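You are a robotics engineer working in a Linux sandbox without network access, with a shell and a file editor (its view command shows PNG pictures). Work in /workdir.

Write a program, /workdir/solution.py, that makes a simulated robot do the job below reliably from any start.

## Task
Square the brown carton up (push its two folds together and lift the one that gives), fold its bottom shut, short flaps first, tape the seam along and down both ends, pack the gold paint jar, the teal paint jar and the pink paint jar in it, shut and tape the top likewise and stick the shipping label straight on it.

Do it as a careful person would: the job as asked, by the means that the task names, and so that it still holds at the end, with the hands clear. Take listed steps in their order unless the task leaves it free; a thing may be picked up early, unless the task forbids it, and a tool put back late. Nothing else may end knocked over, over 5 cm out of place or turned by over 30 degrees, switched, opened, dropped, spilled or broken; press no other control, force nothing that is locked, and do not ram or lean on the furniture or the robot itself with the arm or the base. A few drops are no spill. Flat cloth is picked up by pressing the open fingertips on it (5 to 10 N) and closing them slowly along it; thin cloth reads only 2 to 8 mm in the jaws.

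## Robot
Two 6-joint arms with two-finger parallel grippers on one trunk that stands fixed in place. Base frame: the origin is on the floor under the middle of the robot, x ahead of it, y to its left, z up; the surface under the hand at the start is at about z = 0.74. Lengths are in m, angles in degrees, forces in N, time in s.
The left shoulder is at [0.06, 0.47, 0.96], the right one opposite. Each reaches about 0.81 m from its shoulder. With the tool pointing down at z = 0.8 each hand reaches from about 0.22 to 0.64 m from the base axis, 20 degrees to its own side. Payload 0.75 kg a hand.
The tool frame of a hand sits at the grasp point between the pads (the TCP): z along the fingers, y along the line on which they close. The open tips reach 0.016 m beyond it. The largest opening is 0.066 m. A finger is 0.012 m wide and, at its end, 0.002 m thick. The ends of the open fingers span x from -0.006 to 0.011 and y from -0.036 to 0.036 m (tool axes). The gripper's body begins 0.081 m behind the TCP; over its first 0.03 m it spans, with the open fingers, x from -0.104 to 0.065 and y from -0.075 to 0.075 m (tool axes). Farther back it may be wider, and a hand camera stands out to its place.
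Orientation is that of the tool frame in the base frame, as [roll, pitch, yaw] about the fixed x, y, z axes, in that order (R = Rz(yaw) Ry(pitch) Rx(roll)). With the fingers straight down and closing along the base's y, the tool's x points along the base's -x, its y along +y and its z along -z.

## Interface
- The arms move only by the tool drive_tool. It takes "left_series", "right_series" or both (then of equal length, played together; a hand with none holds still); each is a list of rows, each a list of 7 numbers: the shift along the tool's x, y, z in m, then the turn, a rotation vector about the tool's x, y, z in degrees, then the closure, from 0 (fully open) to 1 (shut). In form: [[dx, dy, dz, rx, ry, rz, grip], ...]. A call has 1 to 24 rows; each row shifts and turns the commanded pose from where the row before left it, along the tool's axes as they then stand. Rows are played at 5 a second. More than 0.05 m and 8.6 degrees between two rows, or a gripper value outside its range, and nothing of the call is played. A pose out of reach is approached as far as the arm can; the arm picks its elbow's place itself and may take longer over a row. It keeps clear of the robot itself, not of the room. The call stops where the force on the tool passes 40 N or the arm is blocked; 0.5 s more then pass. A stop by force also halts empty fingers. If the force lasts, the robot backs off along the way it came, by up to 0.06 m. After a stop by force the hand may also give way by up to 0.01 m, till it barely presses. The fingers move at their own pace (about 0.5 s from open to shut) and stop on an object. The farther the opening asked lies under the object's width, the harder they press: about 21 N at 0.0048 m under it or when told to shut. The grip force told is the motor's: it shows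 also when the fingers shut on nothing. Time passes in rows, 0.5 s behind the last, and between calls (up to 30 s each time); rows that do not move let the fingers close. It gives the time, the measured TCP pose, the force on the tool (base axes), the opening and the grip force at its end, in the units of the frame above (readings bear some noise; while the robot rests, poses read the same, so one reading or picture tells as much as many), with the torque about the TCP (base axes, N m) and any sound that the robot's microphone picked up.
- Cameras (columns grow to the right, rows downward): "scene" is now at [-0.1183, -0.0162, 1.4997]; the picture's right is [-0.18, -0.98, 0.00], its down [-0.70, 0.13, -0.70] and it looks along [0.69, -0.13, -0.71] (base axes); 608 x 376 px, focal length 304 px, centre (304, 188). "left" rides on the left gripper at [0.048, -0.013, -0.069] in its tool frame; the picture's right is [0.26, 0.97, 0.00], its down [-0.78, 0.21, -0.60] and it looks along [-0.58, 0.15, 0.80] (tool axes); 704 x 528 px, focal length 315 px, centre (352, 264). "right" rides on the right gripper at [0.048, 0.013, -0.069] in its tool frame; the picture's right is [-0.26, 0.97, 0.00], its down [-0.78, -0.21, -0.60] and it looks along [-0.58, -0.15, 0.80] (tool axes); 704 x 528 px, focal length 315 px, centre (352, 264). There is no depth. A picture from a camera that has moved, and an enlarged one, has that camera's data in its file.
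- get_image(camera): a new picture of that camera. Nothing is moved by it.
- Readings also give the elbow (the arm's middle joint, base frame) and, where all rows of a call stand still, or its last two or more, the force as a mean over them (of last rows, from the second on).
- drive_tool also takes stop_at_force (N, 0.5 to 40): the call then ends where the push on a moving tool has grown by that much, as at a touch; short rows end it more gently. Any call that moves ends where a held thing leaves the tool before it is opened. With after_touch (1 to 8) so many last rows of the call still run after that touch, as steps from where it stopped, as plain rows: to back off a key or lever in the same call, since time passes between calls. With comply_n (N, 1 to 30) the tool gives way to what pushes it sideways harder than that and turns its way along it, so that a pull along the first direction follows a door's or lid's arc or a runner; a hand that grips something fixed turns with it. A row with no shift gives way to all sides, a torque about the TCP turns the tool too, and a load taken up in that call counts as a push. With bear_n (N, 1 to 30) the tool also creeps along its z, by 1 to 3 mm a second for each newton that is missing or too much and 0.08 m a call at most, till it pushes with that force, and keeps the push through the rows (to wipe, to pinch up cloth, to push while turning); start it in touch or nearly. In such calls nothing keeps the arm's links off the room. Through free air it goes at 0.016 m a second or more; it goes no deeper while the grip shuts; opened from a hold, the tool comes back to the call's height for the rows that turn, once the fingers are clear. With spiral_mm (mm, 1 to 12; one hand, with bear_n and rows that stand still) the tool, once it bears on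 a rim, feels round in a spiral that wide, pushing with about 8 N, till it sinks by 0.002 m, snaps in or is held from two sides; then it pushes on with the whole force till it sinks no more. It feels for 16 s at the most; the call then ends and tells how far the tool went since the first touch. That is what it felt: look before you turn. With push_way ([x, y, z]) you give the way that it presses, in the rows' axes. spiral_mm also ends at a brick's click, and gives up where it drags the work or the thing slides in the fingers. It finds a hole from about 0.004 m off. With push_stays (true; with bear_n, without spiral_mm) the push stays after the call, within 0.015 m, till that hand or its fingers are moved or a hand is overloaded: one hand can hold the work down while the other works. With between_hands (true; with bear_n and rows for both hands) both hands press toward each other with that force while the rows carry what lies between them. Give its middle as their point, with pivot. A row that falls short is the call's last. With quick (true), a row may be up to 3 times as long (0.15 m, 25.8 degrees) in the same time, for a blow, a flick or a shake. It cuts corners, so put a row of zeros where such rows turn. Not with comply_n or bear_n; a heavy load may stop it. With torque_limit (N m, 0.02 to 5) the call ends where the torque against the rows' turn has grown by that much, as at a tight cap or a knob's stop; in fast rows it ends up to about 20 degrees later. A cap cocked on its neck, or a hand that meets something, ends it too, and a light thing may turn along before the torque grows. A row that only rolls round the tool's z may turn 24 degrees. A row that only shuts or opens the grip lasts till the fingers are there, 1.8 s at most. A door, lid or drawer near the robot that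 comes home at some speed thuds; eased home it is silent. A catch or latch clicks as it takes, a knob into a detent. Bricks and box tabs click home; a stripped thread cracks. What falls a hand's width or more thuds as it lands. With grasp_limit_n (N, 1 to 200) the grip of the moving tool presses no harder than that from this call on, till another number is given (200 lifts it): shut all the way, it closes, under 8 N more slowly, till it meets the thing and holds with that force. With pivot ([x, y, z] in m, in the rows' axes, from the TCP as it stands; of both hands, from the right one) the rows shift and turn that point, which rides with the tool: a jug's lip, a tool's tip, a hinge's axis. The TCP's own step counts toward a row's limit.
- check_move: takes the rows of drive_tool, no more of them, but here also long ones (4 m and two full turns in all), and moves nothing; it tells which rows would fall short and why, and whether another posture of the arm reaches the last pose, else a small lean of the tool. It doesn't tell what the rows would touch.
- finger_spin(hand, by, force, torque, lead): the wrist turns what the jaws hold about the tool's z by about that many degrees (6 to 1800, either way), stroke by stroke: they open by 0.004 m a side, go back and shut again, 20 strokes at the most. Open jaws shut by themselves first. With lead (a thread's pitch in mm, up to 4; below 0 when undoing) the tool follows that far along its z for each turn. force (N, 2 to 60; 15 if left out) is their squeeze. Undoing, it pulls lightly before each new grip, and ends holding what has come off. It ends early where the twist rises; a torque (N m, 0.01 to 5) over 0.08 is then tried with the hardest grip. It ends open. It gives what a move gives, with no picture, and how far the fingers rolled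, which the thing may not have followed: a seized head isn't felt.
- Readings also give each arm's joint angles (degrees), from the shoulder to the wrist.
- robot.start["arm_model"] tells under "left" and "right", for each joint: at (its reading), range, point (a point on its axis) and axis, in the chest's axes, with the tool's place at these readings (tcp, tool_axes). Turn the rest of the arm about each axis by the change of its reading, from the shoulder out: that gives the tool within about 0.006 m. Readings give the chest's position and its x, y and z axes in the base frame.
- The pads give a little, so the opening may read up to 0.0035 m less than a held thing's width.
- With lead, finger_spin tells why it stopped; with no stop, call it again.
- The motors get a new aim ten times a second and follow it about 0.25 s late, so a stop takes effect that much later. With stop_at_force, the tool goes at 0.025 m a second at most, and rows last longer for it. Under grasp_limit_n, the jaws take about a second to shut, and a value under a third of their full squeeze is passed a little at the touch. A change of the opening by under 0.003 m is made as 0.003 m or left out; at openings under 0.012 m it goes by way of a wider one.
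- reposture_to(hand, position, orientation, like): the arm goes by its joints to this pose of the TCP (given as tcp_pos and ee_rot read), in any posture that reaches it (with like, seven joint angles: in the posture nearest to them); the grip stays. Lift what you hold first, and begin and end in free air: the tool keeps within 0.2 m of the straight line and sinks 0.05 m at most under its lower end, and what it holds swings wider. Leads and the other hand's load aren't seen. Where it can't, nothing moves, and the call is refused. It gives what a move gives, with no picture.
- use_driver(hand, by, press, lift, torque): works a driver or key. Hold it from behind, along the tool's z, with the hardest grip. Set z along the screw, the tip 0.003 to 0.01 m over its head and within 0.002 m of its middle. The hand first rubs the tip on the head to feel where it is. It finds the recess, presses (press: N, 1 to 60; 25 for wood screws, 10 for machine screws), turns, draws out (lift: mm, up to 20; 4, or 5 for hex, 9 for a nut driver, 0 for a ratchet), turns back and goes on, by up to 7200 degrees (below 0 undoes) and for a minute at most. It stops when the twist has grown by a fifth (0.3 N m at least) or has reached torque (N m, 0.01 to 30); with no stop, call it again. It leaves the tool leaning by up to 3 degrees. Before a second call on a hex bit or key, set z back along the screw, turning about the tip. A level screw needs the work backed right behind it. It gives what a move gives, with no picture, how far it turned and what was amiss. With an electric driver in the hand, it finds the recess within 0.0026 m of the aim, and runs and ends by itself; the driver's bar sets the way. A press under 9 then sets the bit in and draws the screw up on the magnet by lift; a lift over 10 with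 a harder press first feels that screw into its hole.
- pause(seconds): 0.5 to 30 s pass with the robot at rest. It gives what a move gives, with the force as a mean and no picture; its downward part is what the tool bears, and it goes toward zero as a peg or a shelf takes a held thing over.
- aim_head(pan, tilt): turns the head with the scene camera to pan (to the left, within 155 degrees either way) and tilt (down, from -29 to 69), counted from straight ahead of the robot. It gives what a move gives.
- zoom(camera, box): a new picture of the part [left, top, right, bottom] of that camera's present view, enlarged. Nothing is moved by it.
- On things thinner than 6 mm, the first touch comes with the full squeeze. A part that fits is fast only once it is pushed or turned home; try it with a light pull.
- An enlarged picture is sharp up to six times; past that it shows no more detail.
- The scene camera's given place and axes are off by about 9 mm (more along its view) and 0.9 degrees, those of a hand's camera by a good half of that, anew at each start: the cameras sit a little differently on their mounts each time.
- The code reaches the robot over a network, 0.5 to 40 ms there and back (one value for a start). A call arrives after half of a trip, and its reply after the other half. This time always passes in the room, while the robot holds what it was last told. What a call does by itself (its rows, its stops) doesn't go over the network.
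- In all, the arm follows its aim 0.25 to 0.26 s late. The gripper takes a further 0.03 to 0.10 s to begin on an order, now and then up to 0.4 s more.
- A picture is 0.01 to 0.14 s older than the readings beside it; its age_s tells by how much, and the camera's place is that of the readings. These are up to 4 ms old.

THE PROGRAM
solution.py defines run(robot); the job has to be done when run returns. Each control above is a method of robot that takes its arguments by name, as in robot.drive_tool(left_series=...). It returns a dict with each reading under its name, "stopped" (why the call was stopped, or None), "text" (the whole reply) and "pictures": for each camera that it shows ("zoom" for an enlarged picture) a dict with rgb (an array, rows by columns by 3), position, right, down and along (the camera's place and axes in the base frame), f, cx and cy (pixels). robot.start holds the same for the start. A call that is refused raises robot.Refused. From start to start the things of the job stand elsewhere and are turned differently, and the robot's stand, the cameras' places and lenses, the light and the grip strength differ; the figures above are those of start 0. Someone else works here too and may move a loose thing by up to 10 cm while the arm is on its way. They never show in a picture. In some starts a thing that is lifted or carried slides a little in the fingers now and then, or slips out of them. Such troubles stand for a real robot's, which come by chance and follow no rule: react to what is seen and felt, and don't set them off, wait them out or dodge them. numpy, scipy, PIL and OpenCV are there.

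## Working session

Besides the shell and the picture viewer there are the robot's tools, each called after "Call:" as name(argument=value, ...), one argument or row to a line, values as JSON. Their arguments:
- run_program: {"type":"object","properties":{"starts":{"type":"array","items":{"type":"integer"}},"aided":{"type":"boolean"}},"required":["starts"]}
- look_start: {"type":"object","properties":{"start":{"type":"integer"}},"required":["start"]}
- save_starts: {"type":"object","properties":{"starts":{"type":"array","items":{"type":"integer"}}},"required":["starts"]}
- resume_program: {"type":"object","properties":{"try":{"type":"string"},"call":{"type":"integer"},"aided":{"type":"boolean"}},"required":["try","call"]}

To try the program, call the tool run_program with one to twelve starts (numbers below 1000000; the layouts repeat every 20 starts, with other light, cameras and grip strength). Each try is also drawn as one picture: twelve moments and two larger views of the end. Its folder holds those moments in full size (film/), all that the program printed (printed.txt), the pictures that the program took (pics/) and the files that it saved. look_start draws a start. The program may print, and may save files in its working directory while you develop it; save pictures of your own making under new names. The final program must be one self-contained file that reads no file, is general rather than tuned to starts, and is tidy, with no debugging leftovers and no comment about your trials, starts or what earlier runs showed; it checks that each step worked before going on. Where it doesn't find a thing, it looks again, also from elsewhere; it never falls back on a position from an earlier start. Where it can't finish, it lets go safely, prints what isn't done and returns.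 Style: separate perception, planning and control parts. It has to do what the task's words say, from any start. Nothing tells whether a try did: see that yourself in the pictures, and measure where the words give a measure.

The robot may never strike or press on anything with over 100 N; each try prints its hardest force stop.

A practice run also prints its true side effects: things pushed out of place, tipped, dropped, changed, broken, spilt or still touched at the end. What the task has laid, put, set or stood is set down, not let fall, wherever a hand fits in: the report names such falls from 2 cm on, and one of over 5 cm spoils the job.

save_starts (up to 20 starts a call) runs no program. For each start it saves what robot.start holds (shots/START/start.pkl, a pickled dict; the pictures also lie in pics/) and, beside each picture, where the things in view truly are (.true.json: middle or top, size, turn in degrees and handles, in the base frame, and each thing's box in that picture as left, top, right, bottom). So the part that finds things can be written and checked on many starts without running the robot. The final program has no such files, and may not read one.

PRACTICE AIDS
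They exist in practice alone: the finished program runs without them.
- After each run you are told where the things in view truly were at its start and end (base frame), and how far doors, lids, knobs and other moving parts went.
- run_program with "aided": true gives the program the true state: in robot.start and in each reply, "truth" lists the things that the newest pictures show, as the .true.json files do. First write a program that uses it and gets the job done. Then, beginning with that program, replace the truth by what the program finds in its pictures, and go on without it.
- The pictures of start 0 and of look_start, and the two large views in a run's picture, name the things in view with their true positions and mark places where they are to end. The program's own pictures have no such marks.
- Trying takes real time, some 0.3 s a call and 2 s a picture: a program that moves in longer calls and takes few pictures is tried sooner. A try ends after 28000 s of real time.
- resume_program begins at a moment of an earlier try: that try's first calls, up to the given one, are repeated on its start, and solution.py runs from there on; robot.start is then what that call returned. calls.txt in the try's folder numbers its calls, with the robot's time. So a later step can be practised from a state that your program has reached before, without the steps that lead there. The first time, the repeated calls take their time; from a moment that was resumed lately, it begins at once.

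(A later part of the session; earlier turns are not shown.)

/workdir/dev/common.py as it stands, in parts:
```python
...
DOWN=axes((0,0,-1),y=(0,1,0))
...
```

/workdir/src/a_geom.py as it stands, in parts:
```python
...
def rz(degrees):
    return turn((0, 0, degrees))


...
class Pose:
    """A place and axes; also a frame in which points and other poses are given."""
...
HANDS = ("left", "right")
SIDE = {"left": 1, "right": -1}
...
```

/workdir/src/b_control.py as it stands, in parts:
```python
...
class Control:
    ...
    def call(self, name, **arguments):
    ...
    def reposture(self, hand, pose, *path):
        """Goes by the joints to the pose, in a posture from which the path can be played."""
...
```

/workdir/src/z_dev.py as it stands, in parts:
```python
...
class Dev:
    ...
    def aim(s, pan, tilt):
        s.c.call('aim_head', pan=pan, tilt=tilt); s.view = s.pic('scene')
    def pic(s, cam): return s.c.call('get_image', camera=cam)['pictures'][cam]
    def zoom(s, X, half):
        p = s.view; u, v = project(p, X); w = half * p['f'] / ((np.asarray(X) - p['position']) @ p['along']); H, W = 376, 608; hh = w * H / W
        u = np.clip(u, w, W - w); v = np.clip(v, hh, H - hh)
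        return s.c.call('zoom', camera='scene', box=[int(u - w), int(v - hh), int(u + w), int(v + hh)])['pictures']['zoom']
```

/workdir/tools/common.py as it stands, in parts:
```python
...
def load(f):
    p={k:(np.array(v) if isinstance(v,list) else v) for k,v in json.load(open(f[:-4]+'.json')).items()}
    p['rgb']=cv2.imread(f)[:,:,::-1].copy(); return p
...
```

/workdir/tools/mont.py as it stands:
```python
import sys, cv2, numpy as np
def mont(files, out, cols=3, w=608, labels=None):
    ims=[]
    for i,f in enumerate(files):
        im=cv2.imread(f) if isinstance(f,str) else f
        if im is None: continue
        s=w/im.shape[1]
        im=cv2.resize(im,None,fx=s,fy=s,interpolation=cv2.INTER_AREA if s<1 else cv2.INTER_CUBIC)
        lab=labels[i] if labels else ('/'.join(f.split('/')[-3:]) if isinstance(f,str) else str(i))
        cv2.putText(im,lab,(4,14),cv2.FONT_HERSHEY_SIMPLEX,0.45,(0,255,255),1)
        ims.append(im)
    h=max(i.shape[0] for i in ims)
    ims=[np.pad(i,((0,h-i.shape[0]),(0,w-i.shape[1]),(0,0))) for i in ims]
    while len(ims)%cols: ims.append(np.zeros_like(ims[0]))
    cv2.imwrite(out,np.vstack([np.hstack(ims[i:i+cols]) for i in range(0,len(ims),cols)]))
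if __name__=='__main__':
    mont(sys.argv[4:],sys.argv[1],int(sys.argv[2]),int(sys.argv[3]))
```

```bash
cd /workdir && cat dev/opening.py; echo ------034; sed -n '/^def run/,$p' runs/034*/solution.py; echo -----042; sed -n '/^def run/,$p' runs/042*/solution.py; echo ------049; sed -n '/^def run/,$p' runs/049*/solution.py; echo -----084;  sed -n '/^def run/,$p' runs/084*/solution.py
```

```text
def open_tube(d,tl=36,tr=33):
    c=d.c; F=flat_frame(d); RL,RR=lean(1,tl),lean(-1,tr); x0=-.005
    L=lambda y,z:F@tip_at((x0,y,z),RL); R=lambda y,z:F@tip_at((x0,y,z),RR)
    c.reposture('left',L(.128,.06)); c.reposture('right',R(-.278,.06))
    c.move(left=[SHUT,L(.128,.04),L(.128,.016)],right=[SHUT,R(-.278,.04),R(-.278,.016)])
    z=feel_table(c,{'left':L(.128,0.008),'right':R(-.278,0.008)}); zl,zr=z['left']+.008,z['right']+.008
    tips=lambda:[F.inverse()@(c.pose(h)@FINGERTIP)-(0,0,z) for h,z in (('left',zl),('right',zr))]
    span=lambda:norm(np.subtract(*tips()))
    push=lambda:-(F.R.T@c.reading['right_ft_force'])[1]
    def note(tag): a,b=tips(); d.spy.carton(f'{tag} L={a[1:]} R={b[1:]} dist={norm(a-b):.4f} push={push():.0f}')
    c.move(left=L(.128,zl+.001),right=R(-.278,zr+.008),step=.005)
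    c.move(left=L(.11,zl-.0005),step=.005)
    bias=0; y=-.262
    for h,limit in ((.007,22),(.0083,22),(.0058,22),(.0075,28),(.009,28),(.006,28)):
        for k in range(4):
            c.move(right=[R(y-.012,zr+h+bias+.004),R(y-.012,zr+h+bias)],step=.005)
            c.move(right=R(y+.006,zr+h+bias),step=.005); note(f'RES touch {h}')
            err=tips()[1][2]-h
            if abs(err)<.0005: break
            bias-=.7*err
        z0=zr+h+bias; flat=span(); yy=y+.01
        c.move(right=R(yy,z0+.015),step=.005)
        while push()<limit-2 and yy<y+.05:
            yy+=np.clip((limit-push())/2000,.002,.006); c.move(right=R(yy,z0+.015),step=.004); note('RES push')
        flat=span(); lead=yy-y
        arc=lambda th,push,inward=0:R(y+.15-(.15-inward)*cos(th)+push,z0+(.15-inward)*sin(th))
        c.move(right=[arc(14,lead-.001),arc(23,lead-.006)],step=.008); note(f'RES arc 23 gain={flat-span():.4f}')
        if flat-span()>.003: break
        c.move(right=[arc(14,lead-.006),arc(4,.004),R(y-.012,z0+.004)],step=.008); note('RES down')
    else: raise Trouble('no give')
    c.move(right=[arc(32,.5*lead),arc(45,.007),arc(58,.005,.002)],step=.008); note('arc 58')
    for th,inw in ((66,.005),(74,.008),(83,.009)):
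        c.move(right=arc(th,.004,inw),step=.008); note(f'arc {th}')
    c.move(right=[arc(th,.002,.005) for th in (75,67,59,51,43)]+[arc(35,-.006,.003)],step=.006); note('RES released')
    c.move(left=[L(.135,zl+.004),L(.15,zl+.03),L(.24,.2)],right=[arc(35,-.05),arc(35,-.08).shifted(0,0,.12)],step=.02); note('RES away')
------034
def run(robot):
    d=Dev(robot,'/workdir/runs/026_start10/st_clear.pkl'); c=d.c
    d.aim(-5,50)
    open_tube(d); d.save('held')
-----042
def run(robot):
    d=Dev(robot,'/workdir/runs/036_start10/st_square.pkl'); c=d.c; d.spy.n=84
    park(c,'left'); park(c,'right')
    K=show(d,'start'); K2=Pose((.38,-.02,TABLE+.123),np.column_stack([(0,1,0),(1,0,0),(0,0,-1)]))
    tumble_pinch(d,K,K2); d.save('tumbled'); K=show(d,'RES upright'); d.zoom(K.p,.25)
    short_flaps(d,K,(95,)); d.save('short95'); d.zoom(K.p,.25)
------049
def run(robot):
    d=Dev(robot,'/workdir/runs/042_start10/st_tumbled.pkl'); c=d.c
    park(c,'left'); park(c,'right')
    K=show(d,'start'); V,sh=wall_frame(d); V2=Pose((.39,0,V.p[2])); log('shear',sh)
    G=lambda h,V,sh,out,back=0,tilt=None:edge_grip(end_frame(V,SIDE[h],sh),SIDE[h],out,back,tilt)
    for h in HANDS: go(c,h,G(h,V,sh,7,.06,12))
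    c.move(**{h:[OPEN,G(h,V,sh,7,.045,12)] for h in HANDS}); c.settle(*HANDS); c.move(**{h:[G(h,V,sh,7,0,12),SHUT] for h in HANDS},step=.01); show(d,'pinched')
    c.move(**{h:G(h,V2,sh,12) for h in HANDS},step=.01); way=-np.sign(sh)
    for top in (50,):
        c.move(**{h:[G(h,V2,way*t,12) for t in np.linspace(0,top,5)] for h in HANDS},step=.01); show(d,f'shear {top}')
        c.move(**{h:[G(h,V2,way*t,12) for t in np.linspace(top,0,5)] for h in HANDS},step=.01); show(d,'back')
    c.move(**{h:[G(h,V2,0,0),OPEN,G(h,V2,0,0,.06,15)] for h in HANDS},step=.01); show(d,'RES released'); d.save('square')
    V,sh=wall_frame(d); log('shear',sh)
    T=lambda h,a,r=.052,**k:push_tip(end_frame(V,SIDE[h],sh),SIDE[h],a,r,**k)
    for h in HANDS: go(c,h,T(h,-30,.07,up=.05),[T(h,140)])
    c.move(**{h:[closure(.05),T(h,-25,.06)] for h in HANDS}); c.settle(*HANDS)
    for top in (95,140):
        for a in ((10,30,60) if top<100 else (110,125)): c.move(**{h:T(h,a) for h in HANDS},step=.008); show(d,f'flap {a}')
        c.move(**{h:[T(h,a) for a in (top-15,top)] for h in HANDS},step=.008); show(d,f'flap {top}'); d.zoom(V.p,.22)
        c.move(**{h:[T(h,a) for a in np.arange(top-15,30,-15)] for h in HANDS},step=.008); show(d,f'RES back from {top}'); d.save(f'short{top}')
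    c.move(**{h:T(h,0,.06,up=.06) for h in HANDS}); c.call('pause',seconds=10); show(d,'RES 10 s later'); d.zoom(V.p,.22); d.save('shorts')
-----084
def run(robot):
    d=Dev(robot,'/workdir/runs/083_start10/st_label.pkl'); c=d.c; real=robot.start['text']
    d.aim(-10,48); K=show(d); U=rim_frame(K,end=1,near=-45); L=U@Pose((0,.031,.002)); G=lambda fwd,up,tilt=20:label_grip(L,flip=1,x=-.04+fwd,up=up,tilt=tilt)
    def tell(tag):
        t=d.spy.fresh.get('shipping label'); log('   >>',tag,t and (np.round(1000*(L.inverse()@t['centre'])),round(wrap(t['yaw']+90-L.yaw)),t['tilt'],t['foot_top_z']),c.opening('left'),c.sounds)
    c.move(left=c.want('left').shifted(0,0,.06)); c.glide('left',G(.015,.09,15),G(0,.004)); c.settle('left'); tell('over'); d.zoom(U.p,.2); d.save('over')
    for f,u in ((.014,.06),(.012,.05),(.008,.04),(.004,.028),(.001,.015),(0,.005)):
        c.move(left=G(f,u,20-u*80),step=.005); tell((f,u))
    d.zoom(U.p,.16); d.save('laid')
    P=lambda u,v,z:tip_at(L@(u,v,z),U.R@rz(135)@aimed(0,25))
    go(c,'right',P(.035,0,.05)); c.move(right=[SHUT,P(.035,0,.015)]); c.move(right=P(.035,0,-.006),step=.005); tell('pressed'); d.zoom(U.p,.16)
    c.move(left=closure(.012)); tell('opened'); c.move(left=G(-.012,.008),step=.004); tell('back 12'); c.move(left=G(-.04,.012),step=.005); tell('back 40'); d.zoom(U.p,.16)
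    c.move(left=[G(-.08,.05),G(-.1,.12)]); c.move(right=[P(0,0,-.006),P(-.05,0,-.006)],step=.008); tell('wiped'); c.move(right=P(-.05,-.05,.1)); park(c,'right'); tell('end'); d.zoom(U.p,.16)
```

```bash
cd /workdir && python3 - <<'E'
import re
s=open('runs/034_start10/solution.py').read()
i=s.rfind('def open_tube'); print(s[i:])
E
echo ----036;  python3 - <<'E'
s=open('/workdir/runs/036_start10/solution.py').read()
i=s.rfind('def truth_carton'); print(s[-2500:])
E
cat tools/dry.py tools/m.sh tools/b.sh tools/layouts.py; cat runs/034_start10/log.txt | grep -i 'truth' | cut -c1-220 | tail -40
```

```text
def open_tube(d,tl=36,tr=33):
    c=d.c; F=flat_frame(d); RL,RR=lean(1,tl),lean(-1,tr); x0=-.005
    L=lambda y,z:F@tip_at((x0,y,z),RL); R=lambda y,z:F@tip_at((x0,y,z),RR)
    c.reposture('left',L(.128,.06)); c.reposture('right',R(-.278,.06))
    c.move(left=[SHUT,L(.128,.04),L(.128,.016)],right=[SHUT,R(-.278,.04),R(-.278,.016)])
    z=feel_table(c,{'left':L(.128,0.008),'right':R(-.278,0.008)}); zl,zr=z['left']+.008,z['right']+.008
    tips=lambda:[F.inverse()@(c.pose(h)@FINGERTIP)-(0,0,z) for h,z in (('left',zl),('right',zr))]
    span=lambda:norm(np.subtract(*tips()))
    push=lambda:-(F.R.T@c.reading['right_ft_force'])[1]
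    def note(tag): a,b=tips(); d.spy.carton(f'{tag} L={a[1:]} R={b[1:]} dist={norm(a-b):.4f} push={push():.0f}')
    c.move(left=L(.128,zl+.001),right=R(-.278,zr+.008),step=.005)
    c.move(left=L(.11,zl-.0005),step=.005)
    bias=0; y=-.262
    for h,limit in ((.007,22),(.0083,22),(.0058,22),(.0075,28),(.009,28),(.006,28)):
        for k in range(4):
            c.move(right=[R(y-.012,zr+h+bias+.004),R(y-.012,zr+h+bias)],step=.005)
            c.move(right=R(y+.006,zr+h+bias),step=.005); note(f'RES touch {h}')
            err=tips()[1][2]-h
            if abs(err)<.0005: break
            bias-=.7*err
        z0=zr+h+bias; flat=span(); yy=y+.01
        c.move(right=R(yy,z0+.015),step=.005)
        while push()<limit-2 and yy<y+.05:
            yy+=np.clip((limit-push())/2000,.002,.006); c.move(right=R(yy,z0+.015),step=.004); note('RES push')
        flat=span(); lead=yy-y
        arc=lambda th,push,inward=0:R(y+.15-(.15-inward)*cos(th)+push,z0+(.15-inward)*sin(th))
        c.move(right=[arc(14,lead-.001),arc(23,lead-.006)],step=.008); note(f'RES arc 23 gain={flat-span():.4f}')
        if flat-span()>.003: break
        c.move(right=[arc(14,lead-.006),arc(4,.004),R(y-.012,z0+.004)],step=.008); note('RES down')
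    else: raise Trouble('no give')
    c.move(right=[arc(32,.5*lead),arc(45,.007),arc(58,.005,.002)],step=.008); note('arc 58')
    c.move(right=[arc(66,.003,.003),arc(74,.002,.003),arc(80,.002,.003)],step=.008); note('RES arc 80')
    stop=lambda th,s,tilt:F@tip_at((x0,.1115-s*cos(th)+.002*sin(th),zl+s*sin(th)),lean(1,tilt))
    for s,t in ((.015,42),(.035,50),(.06,58)):
        c.move(left=stop(80,s,t),step=.006); note(f'RES slide {s}'); show(d)
    d.zoom(F@(0,0,.08),.25)
    both=lambda ths:c.move(left=[stop(t,.06,58) for t in ths],right=[arc(t,.002,.004) for t in ths],step=.008)
    for top,hold in ((115,0),(115,30),(128,0),(136,0)):
        for th in (92,104,top):
            both([th]); note(f'RES both {th}')
        if hold: c.call('pause',seconds=hold); note('RES held')
        if top==128: d.zoom(F@(0,0,.08),.25)
        both(list(np.arange(top-8,68,-8.))); note(f'RES back from {top}'); show(d)

def run(robot):
    d=Dev(robot,'/workdir/runs/026_start10/st_clear.pkl'); c=d.c
    d.aim(-5,50)
    open_tube(d); d.save('held')

----036
':s/2+(0,h,0),'left':vec(.11,0,0)+h*n,'right':vec(-.11,0,0)-h*n}; a=[]; b=[]
    for name,t in T.items():
        w=name.split()
        if not w: a.append(mid['front']); b.append(t['centre'])
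        elif w[-1]=='wall': a.append(mid[w[0]]); b.append(t['centre'])
        elif w[-1]=='flap': a.append(mid[w[0]]+vec(0,0,(.048 if w[0] in('front','back') else .044)*(1 if w[1]=='top' else -1))); b.append(t['pivot'])
    a,b=np.array(a),np.array(b); R=Rotation.align_vectors(b-b.mean(0),a-a.mean(0))[0].as_matrix(); K=Pose(b.mean(0)-R@a.mean(0),R)
    d.v['theta']=th
    return K,th,np.abs(K@a-b).max()
def show(d,tag=''):
    K,th,res=truth_carton(d); d.spy.carton(f'{tag} K={K.p} u={np.round(K.R[:,0],2)} w={np.round(K.R[:,2],2)} res={res:.4f} |'); return K
def fresh_dev(robot,shut=HANDS,aim=(-5,50)):
    d=Dev(robot)
    for h in shut: d.c.arms[h].grip=SHUT
    d.aim(*aim); return d
def overbend(d,tops=(100,115,128,140),phi=47):
    c=d.c; K,th0,_=truth_carton(d)
    B=K@(vec(-.11,0,0)-.075*vec(-cos(th0),sin(th0),0))
    def grip(th,back=0,lift=0):
        s,n=vec(-cos(th),sin(th),0),vec(sin(th),cos(th),0); z=cos(phi)*vec(0,0,1)-sin(phi)*s
        return Pose(B+K.R@(.095*s-.00175*n+(0,lift,-.119+.014)-back*z),K.R@axes(z,y=n))
    log('room',[round(joint_room('right',grip(t))) for t in (th0,70,90,110,130)])
    c.reposture('right',grip(th0,.09),flipped=True); c.move(right=[closure(.05),grip(th0,.04)]); c.settle('right'); show(d,'before')
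    
    c.move(right=grip(th0),step=.01); show(d,'in'); c.move(right=SHUT); show(d,'shut')
    now=th0
    for top in tops:
        for th in list(np.arange(now+20,top-5,20))+[top]:
            c.move(right=grip(th,0,.002),step=.008,swing=4); show(d,f'cmd {th:.0f}')
        if top==tops[-1]: d.zoom(K.p,.25)
        c.move(right=[grip(t,0,.002) for t in np.linspace(top,90,8)[1:]],step=.008,swing=4); show(d,'cmd 90')
        c.move(right=[grip(90),OPEN]); show(d,f'RES open after {top}'); c.call('pause',seconds=3); show(d,'RES later'); now=90
        if top!=tops[-1]:
            th=truth_carton(d)[1]
            if th<80:
                c.move(right=[grip(t) for t in (80,70,60)],step=.005); show(d,'RES lowered to 60'); now=truth_carton(d)[1]; c.move(right=grip(now))
            c.move(right=SHUT)
    c.move(right=grip(90,.1)); show(d,'RES out'); d.zoom(K.p,.25)

def run(robot):
    d=fresh_dev(robot); c=d.c
    c.move(left=c.want('left').shifted(0,.08,.12),right=c.want('right').shifted(0,-.08,.08))
    overbend(d); d.save('square')

"""dry.py [state.pkl]: runs solution.py on a kinematic stub (static truth); prints low joint rooms"""
import sys,os,pickle,runpy,numpy as np
from scipy.spatial.transform import Rotation as Ro
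os.makedirs('/tmp/dry',exist_ok=True); os.chdir('/tmp/dry')
S=runpy.run_path('/workdir/solution.py'); Pose=S['Pose']; wrap=S['wrap']; JR=S['JOINT_RANGE']
def near(h,P,j0):
    j=S['joints_for'](h,S['within_reach'](h,P))
    return min((j0+wrap(o-j0) for o in (j,S['flip_wrist'](j))),key=lambda o:np.linalg.norm(o-j0))
class Fake:
    class Refused(Exception): pass
    def __init__(s,st):
        s.T=list(st['T'].values()); s.P={h:Pose(*st['arms'][h]['want']) for h in S['HANDS']}; s.g={h:st['arms'][h]['grip'] for h in s.P}; s.n=0
        s.j={h:np.array(st['j'][h]) if 'j' in st else S['posture_for'](h,s.P[h]) for h in s.P}
        s.view=dict(st['view'],rgb=np.zeros((376,608,3),np.uint8)); s.start=s.r()
    def r(s):
        o=dict(time_s=0,stopped=None,text='',truth=s.T,pictures={k:s.view for k in('scene','left','right','zoom')})
        for h,P in s.P.items(): o.update({h+'_joint angles':list(np.insert(s.j[h],2,0)),h+'_tcp_pos':list(P.p),h+'_ee_rot':list(Ro.from_matrix(P.R).as_euler('xyz',degrees=True)),h+'_ft_force':[0,0,0],h+'_ft_torque':[0,0,0],h+'_width':max(.004,.066*(1-s.g[h])),h+'_gripper_force':20*s.g[h]})
        return o
    def __getattr__(s,name):
        def f(**k):
            s.n+=1
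            if name=='drive_tool':
                for h in s.P:
                    room=180; far=0
                    for r in k.get(h+'_series',[]):
                        s.P[h]=s.P[h]@Pose(r[:3],S['turn'](r[3:6])); s.g[h]=r[6]; s.j[h]=near(h,s.P[h],s.j[h])
                        room=min(room,np.minimum(s.j[h]-JR[:,0],JR[:,1]-s.j[h]).min()); far=max(far,S['norm'](S['within_reach'](h,s.P[h]).p-s.P[h].p))
                    if room<10 or far>0 or s.j[h][2]<30: print('call',s.n,h,'room',round(room),'far',round(far,3),np.round(s.P[h].p,3),np.round(s.j[h]))
            if name=='reposture_to':
                s.P[k['hand']]=Pose(k['position'],Ro.from_euler('xyz',k['orientation'],degrees=True).as_matrix()); s.j[k['hand']]=np.delete(k['like'],2)
            return s.r()
        return f
import re
st=sys.argv[1] if len(sys.argv)>1 else re.findall(r"Dev\(robot,'([^']+)'",open('/workdir/solution.py').read())[-1]
R=Fake(pickle.load(open(st,'rb'))); S['run'](R); print('dry ok',R.n,'calls')
#!/bin/bash
# m.sh n cols width : montage of the last n pictures of the last run + condensed log
cd /workdir; R=$(ls -d runs/* | tail -1); python3 tools/mont.py v/a.png ${2:-3} ${3:-480} $(ls $R/pics/*.png | tail -${1:-6})
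grep -E "${4:-#|TRUTH|saved|!!|>>}" $R/log.txt | sed -E 's/C\[.*tilt[0-9]+//; s/res=[0-9.]+//; s/ bw=[0-9]+//; s/ rw=[0-9]+//; s/ +/ /g; s/TRUTH //; s/ [lrbf][tb]f=-?[0-3]\b//g; s/ room=[0-9]{2}//; s/ t=[0-9.]+//; s/\[ /[/g' | sed -E "s/ p=\[[^]]*\]//; s/ g=[0-9]+//; s/!! None /!! /" | cut -c1-200
#!/bin/bash
cd /workdir; cat src/a_geom.py src/b_control.py src/z_dev.py dev/common.py ${1:-dev/x.py} > solution.py; python3 -m py_compile solution.py
import json,glob,pickle
import numpy as np
for s in range(20):
    T={}
    for f in glob.glob(f'shots/{s}/pics/*.true.json'):
        for t in json.load(open(f))['things']: T[t['name']]=t
    c=T.get('brown carton'); sh=T.get('purple t-shirt'); fd=T.get('label feeder'); g=T.get('red tape gun'); lf=T.get('carton leaflet')
    if not c and 'brown carton inside' in T: c={'centre':T['brown carton inside']['top'],'yaw':(T['brown carton inside']['yaw'],'in')}
    off=np.round(np.array(sh['centre'][:2])-[0.349,0.253],2) if sh else None
    print(s,'off',off,'C',c and (c['centre'][:2],c['yaw']),'J',[T[k+' paint jar']['centre'][:2] for k in ('gold','teal','pink') if k+' paint jar' in T],'F',fd and (fd['centre'][:2],fd['yaw']),'L',lf and (lf['centre'][:2],lf['yaw']))
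   TRUTH RES touch 0.007 L=[0.1114 0.    ] R=[-0.2611  0.0058] dist=0.3725 push=7 bw=178 lw=2 rw=2
   TRUTH RES touch 0.007 L=[0.111  0.0002] R=[-0.2612  0.0067] dist=0.3723 push=8 bw=178 lw=2 rw=2
   TRUTH RES push L=[ 0.1135 -0.0003] R=[-0.258   0.0212] dist=0.3721 push=13 bw=175 lw=5 rw=5
   TRUTH RES push L=[ 0.1144 -0.0003] R=[-0.2565  0.02  ] dist=0.3714 push=17 bw=173 lw=7 rw=7
   TRUTH RES push L=[ 0.115  -0.0001] R=[-0.2556  0.0193] dist=0.3711 push=19 bw=173 lw=7 rw=7
   TRUTH RES push L=[ 0.1151 -0.0002] R=[-0.2552  0.0191] dist=0.3708 push=22 bw=173 lw=7 rw=7
   TRUTH RES arc 23 gain=0.0066 L=[ 0.1152 -0.0001] R=[-0.243   0.0654] dist=0.3642 push=12 bw=155 lw=25 rw=25
   TRUTH arc 58 L=[ 0.1149 -0.0001] R=[-0.1882  0.1339] dist=0.3314 push=3 bw=122 lw=58 rw=58
   TRUTH RES arc 80 L=[ 0.1149 -0.0001] R=[-0.1388  0.1528] dist=0.2963 push=8 bw=100 lw=80 rw=80
   TRUTH RES slide 0.015 L=[0.114  0.0096] R=[-0.1378  0.1526] dist=0.2897 push=7 bw=98 lw=82 rw=82
   TRUTH  K=[0.3995 0.009  0.8242] u=[-0.06  1.    0.04] w=[ 1.    0.06 -0.02] res=0.0007 | bw=98 lw=82 rw=82
   TRUTH RES slide 0.035 L=[0.1106 0.0302] R=[-0.1376  0.1528] dist=0.2769 push=5 bw=92 lw=88 rw=88
   TRUTH  K=[0.3985 0.0078 0.8333] u=[-0.07  0.99  0.12] w=[ 1.    0.07 -0.02] res=0.0005 | bw=92 lw=88 rw=88
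   TRUTH RES slide 0.06 L=[0.1057 0.0549] R=[-0.1373  0.153 ] dist=0.2621 push=7 bw=86 lw=94 rw=94
   TRUTH  K=[0.3979 0.0058 0.8455] u=[-0.07  0.97  0.23] w=[ 1.    0.08 -0.03] res=0.0009 | bw=86 lw=94 rw=94
   TRUTH RES both 92 L=[0.1182 0.0557] R=[-0.1069  0.1528] dist=0.2452 push=10 C[0.396, 0.031, 0.769] yaw-85.0 tilt14 bw=78 lw=102 rw=102
   TRUTH RES both 104 L=[0.1293 0.0544] R=[-0.0756  0.1517] dist=0.2269 push=9 C[0.397, 0.04, 0.767] yaw-84.0 tilt13 bw=70 lw=110 rw=110
   TRUTH RES both 115 L=[0.1428 0.0514] R=[-0.0525  0.145 ] dist=0.2166 push=13 C[0.399, 0.035, 0.757] yaw-85.0 tilt8 bw=64 lw=116 rw=116
   TRUTH RES back from 115 L=[0.0975 0.0594] R=[-0.1471  0.1501] dist=0.2609 push=-7 C[0.399, 0.017, 0.742] yaw-86.0 tilt0 bw=123 lw=57 rw=57
   TRUTH  K=[ 0.4011 -0.0238  0.8062] u=[-0.06  1.   -0.  ] w=[ 1.    0.06 -0.  ] res=0.0006 | C[0.399, 0.017, 0.742] yaw-86.0 tilt0 bw=123 lw=57 rw=57
   TRUTH RES both 92 L=[0.116  0.0578] R=[-0.1066  0.1527] dist=0.2420 push=8 C[0.399, 0.017, 0.742] yaw-86.0 tilt0 bw=123 lw=57 rw=57
   TRUTH RES both 104 L=[0.1278 0.0577] R=[-0.0756  0.1494] dist=0.2231 push=8 C[0.399, 0.017, 0.742] yaw-86.0 tilt0 bw=123 lw=57 rw=57
   TRUTH RES both 115 L=[0.14   0.0544] R=[-0.0493  0.141 ] dist=0.2082 push=9 C[0.399, 0.017, 0.742] yaw-86.0 tilt0 bw=123 lw=57 rw=57
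   TRUTH RES held L=[0.1412 0.0519] R=[-0.0468  0.1399] dist=0.2076 push=1 C[0.399, 0.017, 0.742] yaw-86.0 tilt0 bw=123 lw=57 rw=57
   TRUTH RES back from 115 L=[0.0976 0.0596] R=[-0.1474  0.1508] dist=0.2614 push=-7 C[0.399, 0.017, 0.742] yaw-86.0 tilt0 bw=123 lw=57 rw=57
   TRUTH  K=[ 0.4011 -0.0238  0.8062] u=[-0.06  1.   -0.  ] w=[ 1.    0.06 -0.  ] res=0.0006 | C[0.399, 0.017, 0.742] yaw-86.0 tilt0 bw=123 lw=57 rw=57
   TRUTH RES both 92 L=[0.1164 0.0576] R=[-0.1065  0.1537] dist=0.2427 push=7 C[0.399, 0.017, 0.742] yaw-86.0 tilt0 bw=123 lw=57 rw=57
   TRUTH RES both 104 L=[0.1291 0.057 ] R=[-0.0756  0.1493] dist=0.2246 push=8 C[0.399, 0.017, 0.742] yaw-86.0 tilt0 bw=123 lw=57 rw=57
   TRUTH RES both 128 L=[0.1506 0.0474] R=[-0.0217  0.1233] dist=0.1882 push=10 C[0.398, 0.044, 0.742] yaw-86.0 tilt0 bw=129 lw=51 rw=51
   TRUTH RES back from 128 L=[0.0952 0.0591] R=[-0.1549  0.1477] dist=0.2653 push=-6 C[0.398, 0.043, 0.742] yaw-86.0 tilt0 bw=131 lw=49 rw=49
   TRUTH  K=[ 0.4007 -0.0055  0.8005] u=[-0.06  1.    0.  ] w=[ 1.    0.06 -0.  ] res=0.0008 | C[0.398, 0.043, 0.742] yaw-86.0 tilt0 bw=131 lw=49 rw=49
   TRUTH RES both 92 L=[0.1168 0.0589] R=[-0.1067  0.1534] dist=0.2427 push=6 C[0.398, 0.043, 0.742] yaw-86.0 tilt0 bw=131 lw=49 rw=49
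   TRUTH RES both 104 L=[0.1279 0.0573] R=[-0.0765  0.15  ] dist=0.2245 push=7 C[0.398, 0.043, 0.742] yaw-86.0 tilt0 bw=131 lw=49 rw=49
   TRUTH RES both 136 L=[0.1568 0.0419] R=[-0.0072  0.1093] dist=0.1773 push=10 C[0.397, 0.064, 0.742] yaw-87.0 tilt0 bw=136 lw=44 rw=44
   TRUTH RES back from 136 L=[0.0947 0.0598] R=[-0.1555  0.148 ] dist=0.2654 push=-7 C[0.397, 0.06, 0.742] yaw-87.0 tilt0 bw=140 lw=40 rw=40
   TRUTH  K=[0.4007 0.0026 0.7915] u=[-0.06  1.    0.  ] w=[1.   0.06 0.  ] res=0.0008 | C[0.397, 0.06, 0.742] yaw-87.0 tilt0 bw=140 lw=40 rw=40
```

```bash
cd /workdir && sed -n '/^def run/,$p' solution.py; ls runs/085_start0 runs/085_start0/pics; python3 - <<'E'
import json
d=json.load(open('/workdir/shots/0/pics/000_scene.true.json')) if False else None
import glob
print(glob.glob('/workdir/shots/0/*'),glob.glob('/workdir/shots/0/pics/*'))
f=[x for x in glob.glob('/workdir/shots/0/**/*.true.json',recursive=True) if 'scene' in x][0]
for t in json.load(open(f))['things']: print(t)
E
```

```text
def run(robot):
    d=Dev(robot); c=d.c
    for h in HANDS:
        c.reposture(h,Pose((.27,SIDE[h]*.68,1.1),rz(SIDE[h]*45)@DOWN))
    P=[]
    for a in ((0,55),(-70,60),(70,60),(-150,69),(150,69)):
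        d.aim(*a); P.append(d.view)
    d.aim(0,-29)
    pickle.dump(dict(P=P,T=d.spy.T),open('survey.pkl','wb'))
runs/085_start0:
calls.txt
film
film.png
log.txt
pics
printed.txt
solution.py
survey.pkl

runs/085_start0/pics:
000_left.json
000_left.png
000_right.json
000_right.png
000_scene.json
000_scene.png
005_scene.json
005_scene.png
007_scene.json
007_scene.png
009_scene.json
009_scene.png
011_scene.json
011_scene.png
013_scene.json
013_scene.png
015_scene.json
015_scene.png
['/workdir/shots/0/start.pkl', '/workdir/shots/0/pics'] ['/workdir/shots/0/pics/000_scene.png', '/workdir/shots/0/pics/000_left.json', '/workdir/shots/0/pics/000_left.png', '/workdir/shots/0/pics/000_scene.json', '/workdir/shots/0/pics/000_scene.true.json', '/workdir/shots/0/pics/000_right.true.json', '/workdir/shots/0/pics/000_right.png', '/workdir/shots/0/pics/000_left.true.json', '/workdir/shots/0/pics/000_right.json']
{'name': 'brown carton', 'centre': [0.302, -0.197, 0.742], 'size': [0.22, 0.096, 0.004], 'yaw': -87.0, 'tilt': 0, 'foot_top_z': [0.74, 0.743]}
{'name': 'gold paint jar', 'centre': [0.435, 0.032, 0.772], 'size': [0.048, 0.048, 0.064], 'yaw': -5.0, 'tilt': 0, 'foot_top_z': [0.74, 0.804], 'box': [247, 219, 265, 245]}
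{'name': 'brown carton inside', 'top': [0.26, -0.199, 0.818], 'size': [0.208, 0.138], 'yaw': -87.0}
{'name': 'teal paint jar', 'centre': [0.349, 0.06, 0.772], 'size': [0.048, 0.048, 0.064], 'yaw': 4.0, 'tilt': 0, 'foot_top_z': [0.74, 0.804], 'box': [238, 245, 258, 272]}
{'name': 'pink paint jar', 'centre': [0.36, -0.034, 0.772], 'size': [0.048, 0.048, 0.064], 'yaw': -32.0, 'tilt': 0, 'foot_top_z': [0.74, 0.804], 'box': [272, 237, 291, 263]}
{'name': 'shipping label', 'centre': [0.536, 0.032, 0.815], 'size': [0.076, 0.114, 0.0], 'yaw': -88.0, 'tilt': 0, 'foot_top_z': [0.814, 0.816], 'box': [241, 183, 267, 214]}
{'name': 'purple t-shirt', 'centre': [0.349, 0.253, 0.761], 'corners': [[0.276, 0.334, 0.749], [0.246, 0.199, 0.75], [0.409, 0.165, 0.755], [0.397, 0.361, 0.755]], 'top_z': 0.798, 'own_corners': [[0.306, 0.245, 0.745], [0.292, 0.272, 0.742], [0.335, 0.208, 0.741], [0.292, 0.327, 0.741]], 'lies_open': 0.27, 'neck': [0.388, 0.242, 0.746], 'box': [130, 245, 213, 315]}
{'name': 'brown carton left top flap', 'centre': [0.382, -0.157, 0.748], 'handles': [[0.412, -0.156, 0.748]], 'moves': 'turns', 'axis': [-0.05, 1.0, -0.03], 'pivot': [0.344, -0.159, 0.748], 'now': 0.0, 'shut_open': [90.0, 0.0], 'box': [296, 227, 350, 258]}
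{'name': 'brown carton front top flap', 'centre': [0.388, -0.192, 0.742], 'handles': [[0.418, -0.19, 0.742]], 'moves': 'turns', 'axis': [0.05, -1.0, 0.0], 'pivot': [0.35, -0.194, 0.742], 'now': 0.0, 'shut_open': [90.0, 0.0], 'box': [296, 227, 351, 248]}
{'name': 'brown carton left wall', 'centre': [0.3, -0.162, 0.748], 'moves': 'turns', 'axis': [-1.0, -0.05, 0.0], 'pivot': [0.304, -0.236, 0.749], 'now': 2.0, 'shut_open': [90.0, 0.0], 'box': [300, 247, 362, 288]}
{'name': 'brown carton back top flap', 'centre': [0.396, -0.342, 0.751], 'handles': [[0.426, -0.34, 0.751]], 'moves': 'turns', 'axis': [-0.05, 1.0, 0.0], 'pivot': [0.358, -0.344, 0.751], 'now': 0.0, 'shut_open': [90.0, 0.0], 'box': [343, 213, 419, 246]}
{'name': 'label feeder', 'centre': [0.562, 0.033, 0.777], 'size': [0.12, 0.118, 0.075], 'yaw': -88.0, 'tilt': 0, 'foot_top_z': [0.74, 0.815], 'box': [232, 177, 274, 222]}
{'name': 'brown carton back wall', 'centre': [0.31, -0.346, 0.751], 'moves': 'turns', 'axis': [-1.0, -0.05, 0.0], 'pivot': [0.315, -0.456, 0.749], 'now': 178.0, 'shut_open': [90.0, 0.0], 'box': [350, 232, 437, 276]}
{'name': 'brown carton left bottom flap', 'centre': [0.217, -0.166, 0.748], 'handles': [[0.189, -0.191, 0.749]], 'moves': 'turns', 'axis': [0.05, -1.0, 0.03], 'pivot': [0.256, -0.164, 0.748], 'now': 0.0, 'shut_open': [90.0, 0.0], 'box': [309, 274, 367, 300]}
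{'name': 'brown carton back bottom flap', 'centre': [0.223, -0.351, 0.751], 'handles': [[0.196, -0.388, 0.751]], 'moves': 'turns', 'axis': [0.05, -1.0, 0.0], 'pivot': [0.261, -0.349, 0.751], 'now': 0.0, 'shut_open': [90.0, 0.0], 'box': [363, 259, 446, 290]}
{'name': 'carton leaflet', 'centre': [0.637, -0.276, 0.873], 'size': [0.42, 0.193, 0.265], 'yaw': -94.0, 'tilt': 0, 'foot_top_z': [0.74, 1.005], 'box': [275, 107, 408, 204]}
```

```bash
cd /workdir && python3 tools/mont.py v/a.png 2 900 runs/085_start0/pics/005_scene.png runs/085_start0/pics/007_scene.png runs/085_start0/pics/009_scene.png runs/085_start0/pics/011_scene.png; python3 - <<'E'
import pickle,numpy as np
d=pickle.load(open('/workdir/runs/085_start0/survey.pkl','rb'))
for p in d['P']: print({k:(np.round(v,4).tolist() if k!='rgb' else v.shape) for k,v in p.items()})
for n,t in d['T'].items():
    if 'carton ' not in n or 'leaflet' in n: print(t)
E
```

```text
{'position': [-0.1275, 0.0, 1.4853], 'right': [-0.0001, -1.0, 0.0], 'down': [-0.8181, 0.0001, -0.575], 'along': [0.575, -0.0001, -0.8181], 'f': 303.8, 'cx': 304.0, 'cy': 188.0, 'age_s': 0.128, 'rgb': (376, 608, 3)}
{'position': [-0.1821, -0.0686, 1.4784], 'right': [-0.9398, -0.3418, 0.0], 'down': [-0.2962, 0.8144, -0.4991], 'along': [0.1706, -0.469, -0.8666], 'f': 303.8, 'cx': 304.0, 'cy': 188.0, 'age_s': 0.111, 'rgb': (376, 608, 3)}
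{'position': [-0.1822, 0.0686, 1.4784], 'right': [0.9402, -0.3407, 0.0], 'down': [-0.2952, -0.8146, -0.4992], 'along': [0.1701, 0.4694, -0.8665], 'f': 303.8, 'cx': 304.0, 'cy': 188.0, 'age_s': 0.124, 'rgb': (376, 608, 3)}
{'position': [-0.2594, -0.0304, 1.4683], 'right': [-0.5019, 0.8649, 0.0], 'down': [0.8063, 0.4679, -0.3619], 'along': [-0.313, -0.1816, -0.9322], 'f': 303.8, 'cx': 304.0, 'cy': 188.0, 'age_s': 0.115, 'rgb': (376, 608, 3)}
{'position': [-0.2594, 0.0303, 1.4683], 'right': [0.501, 0.8654, 0.0], 'down': [0.8066, -0.467, -0.3623], 'along': [-0.3135, 0.1815, -0.9321], 'f': 303.8, 'cx': 304.0, 'cy': 188.0, 'age_s': 0.104, 'rgb': (376, 608, 3)}
{'name': 'brown carton', 'centre': [0.302, -0.197, 0.742], 'size': [0.22, 0.096, 0.004], 'yaw': -87.0, 'tilt': 0, 'foot_top_z': [0.74, 0.743]}
{'name': 'gold paint jar', 'centre': [0.435, 0.032, 0.772], 'size': [0.048, 0.048, 0.064], 'yaw': -5.0, 'tilt': 0, 'foot_top_z': [0.74, 0.804]}
{'name': 'teal paint jar', 'centre': [0.349, 0.06, 0.772], 'size': [0.048, 0.048, 0.064], 'yaw': 4.0, 'tilt': 0, 'foot_top_z': [0.74, 0.804]}
{'name': 'pink paint jar', 'centre': [0.36, -0.034, 0.772], 'size': [0.048, 0.048, 0.064], 'yaw': -32.0, 'tilt': 0, 'foot_top_z': [0.74, 0.804]}
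{'name': 'shipping label', 'centre': [0.536, 0.032, 0.815], 'size': [0.076, 0.114, 0.0], 'yaw': -88.0, 'tilt': 0, 'foot_top_z': [0.814, 0.816]}
{'name': 'purple t-shirt', 'centre': [0.349, 0.253, 0.761], 'corners': [[0.276, 0.334, 0.749], [0.246, 0.199, 0.75], [0.409, 0.165, 0.755], [0.397, 0.361, 0.755]], 'top_z': 0.798, 'own_corners': [[0.306, 0.245, 0.745], [0.292, 0.272, 0.742], [0.335, 0.208, 0.741], [0.292, 0.327, 0.741]], 'lies_open': 0.27, 'neck': [0.388, 0.242, 0.746]}
{'name': 'label feeder', 'centre': [0.562, 0.033, 0.777], 'size': [0.12, 0.118, 0.075], 'yaw': -88.0, 'tilt': 0, 'foot_top_z': [0.74, 0.815]}
{'name': 'carton leaflet', 'centre': [0.637, -0.276, 0.873], 'size': [0.42, 0.193, 0.265], 'yaw': -94.0, 'tilt': 0, 'foot_top_z': [0.74, 1.005]}
{'name': 'red tape gun', 'centre': [0.388, -0.622, 0.769], 'size': [0.307, 0.125, 0.058], 'yaw': 14.0, 'tilt': 0, 'foot_top_z': [0.74, 0.798], 'handles': [[0.301, -0.662, 0.769]]}
{'name': 'black thumb nut', 'centre': [0.508, -0.8, 0.745], 'size': [0.024, 0.024, 0.011], 'yaw': 90.0, 'tilt': 0, 'foot_top_z': [0.74, 0.751]}
```

View /workdir/v/a.png

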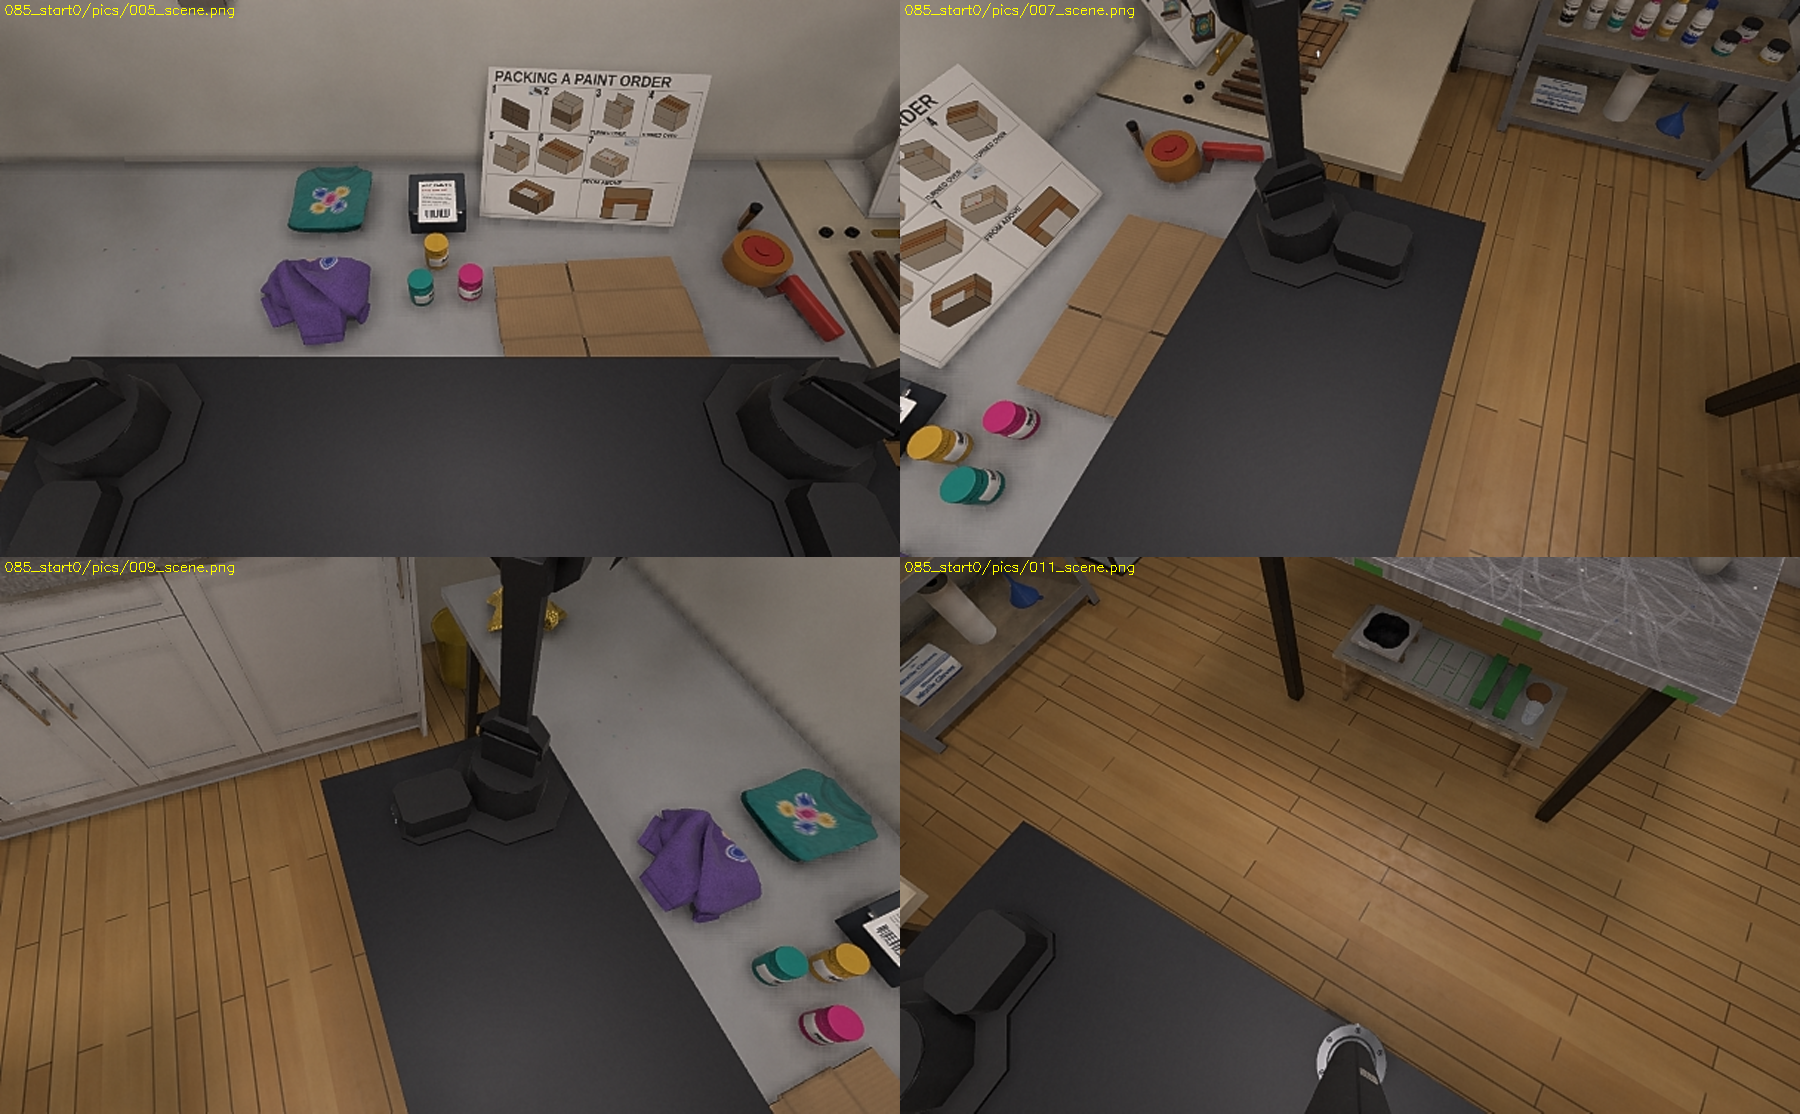

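```bash
cd /workdir && cat > dev/x.py <<'E'
def run(robot):
    d=Dev(robot); c=d.c
    for h in HANDS:
        c.reposture(h,Pose((.27,SIDE[h]*.68,1.1),rz(SIDE[h]*45)@DOWN))
    P={}
    for a in ((-75,62),(75,62),(-30,52),(25,52),(0,52)):
        d.aim(*a); P[a]=d.view
    T=d.spy.T
    P['jars']=d.zoom(np.mean([T[n+' paint jar']['centre'] for n in ('gold','teal','pink')],0),.25)
    P['label']=d.zoom(T['shipping label']['centre'],.16)
    P['carton']=d.zoom(np.array(T['brown carton']['centre'])+(0,-.07,0),.3)
    d.aim(-30,52)
    if 'red tape gun' in T: P['gun']=d.zoom(T['red tape gun']['centre'],.25)
    c.call('aim_head',pan=0,tilt=-29); d.pic('scene')
    pickle.dump(dict(P=P,T=d.spy.T),open('survey.pkl','wb'))
E
tools/b.sh
```

```text
(no output)
```

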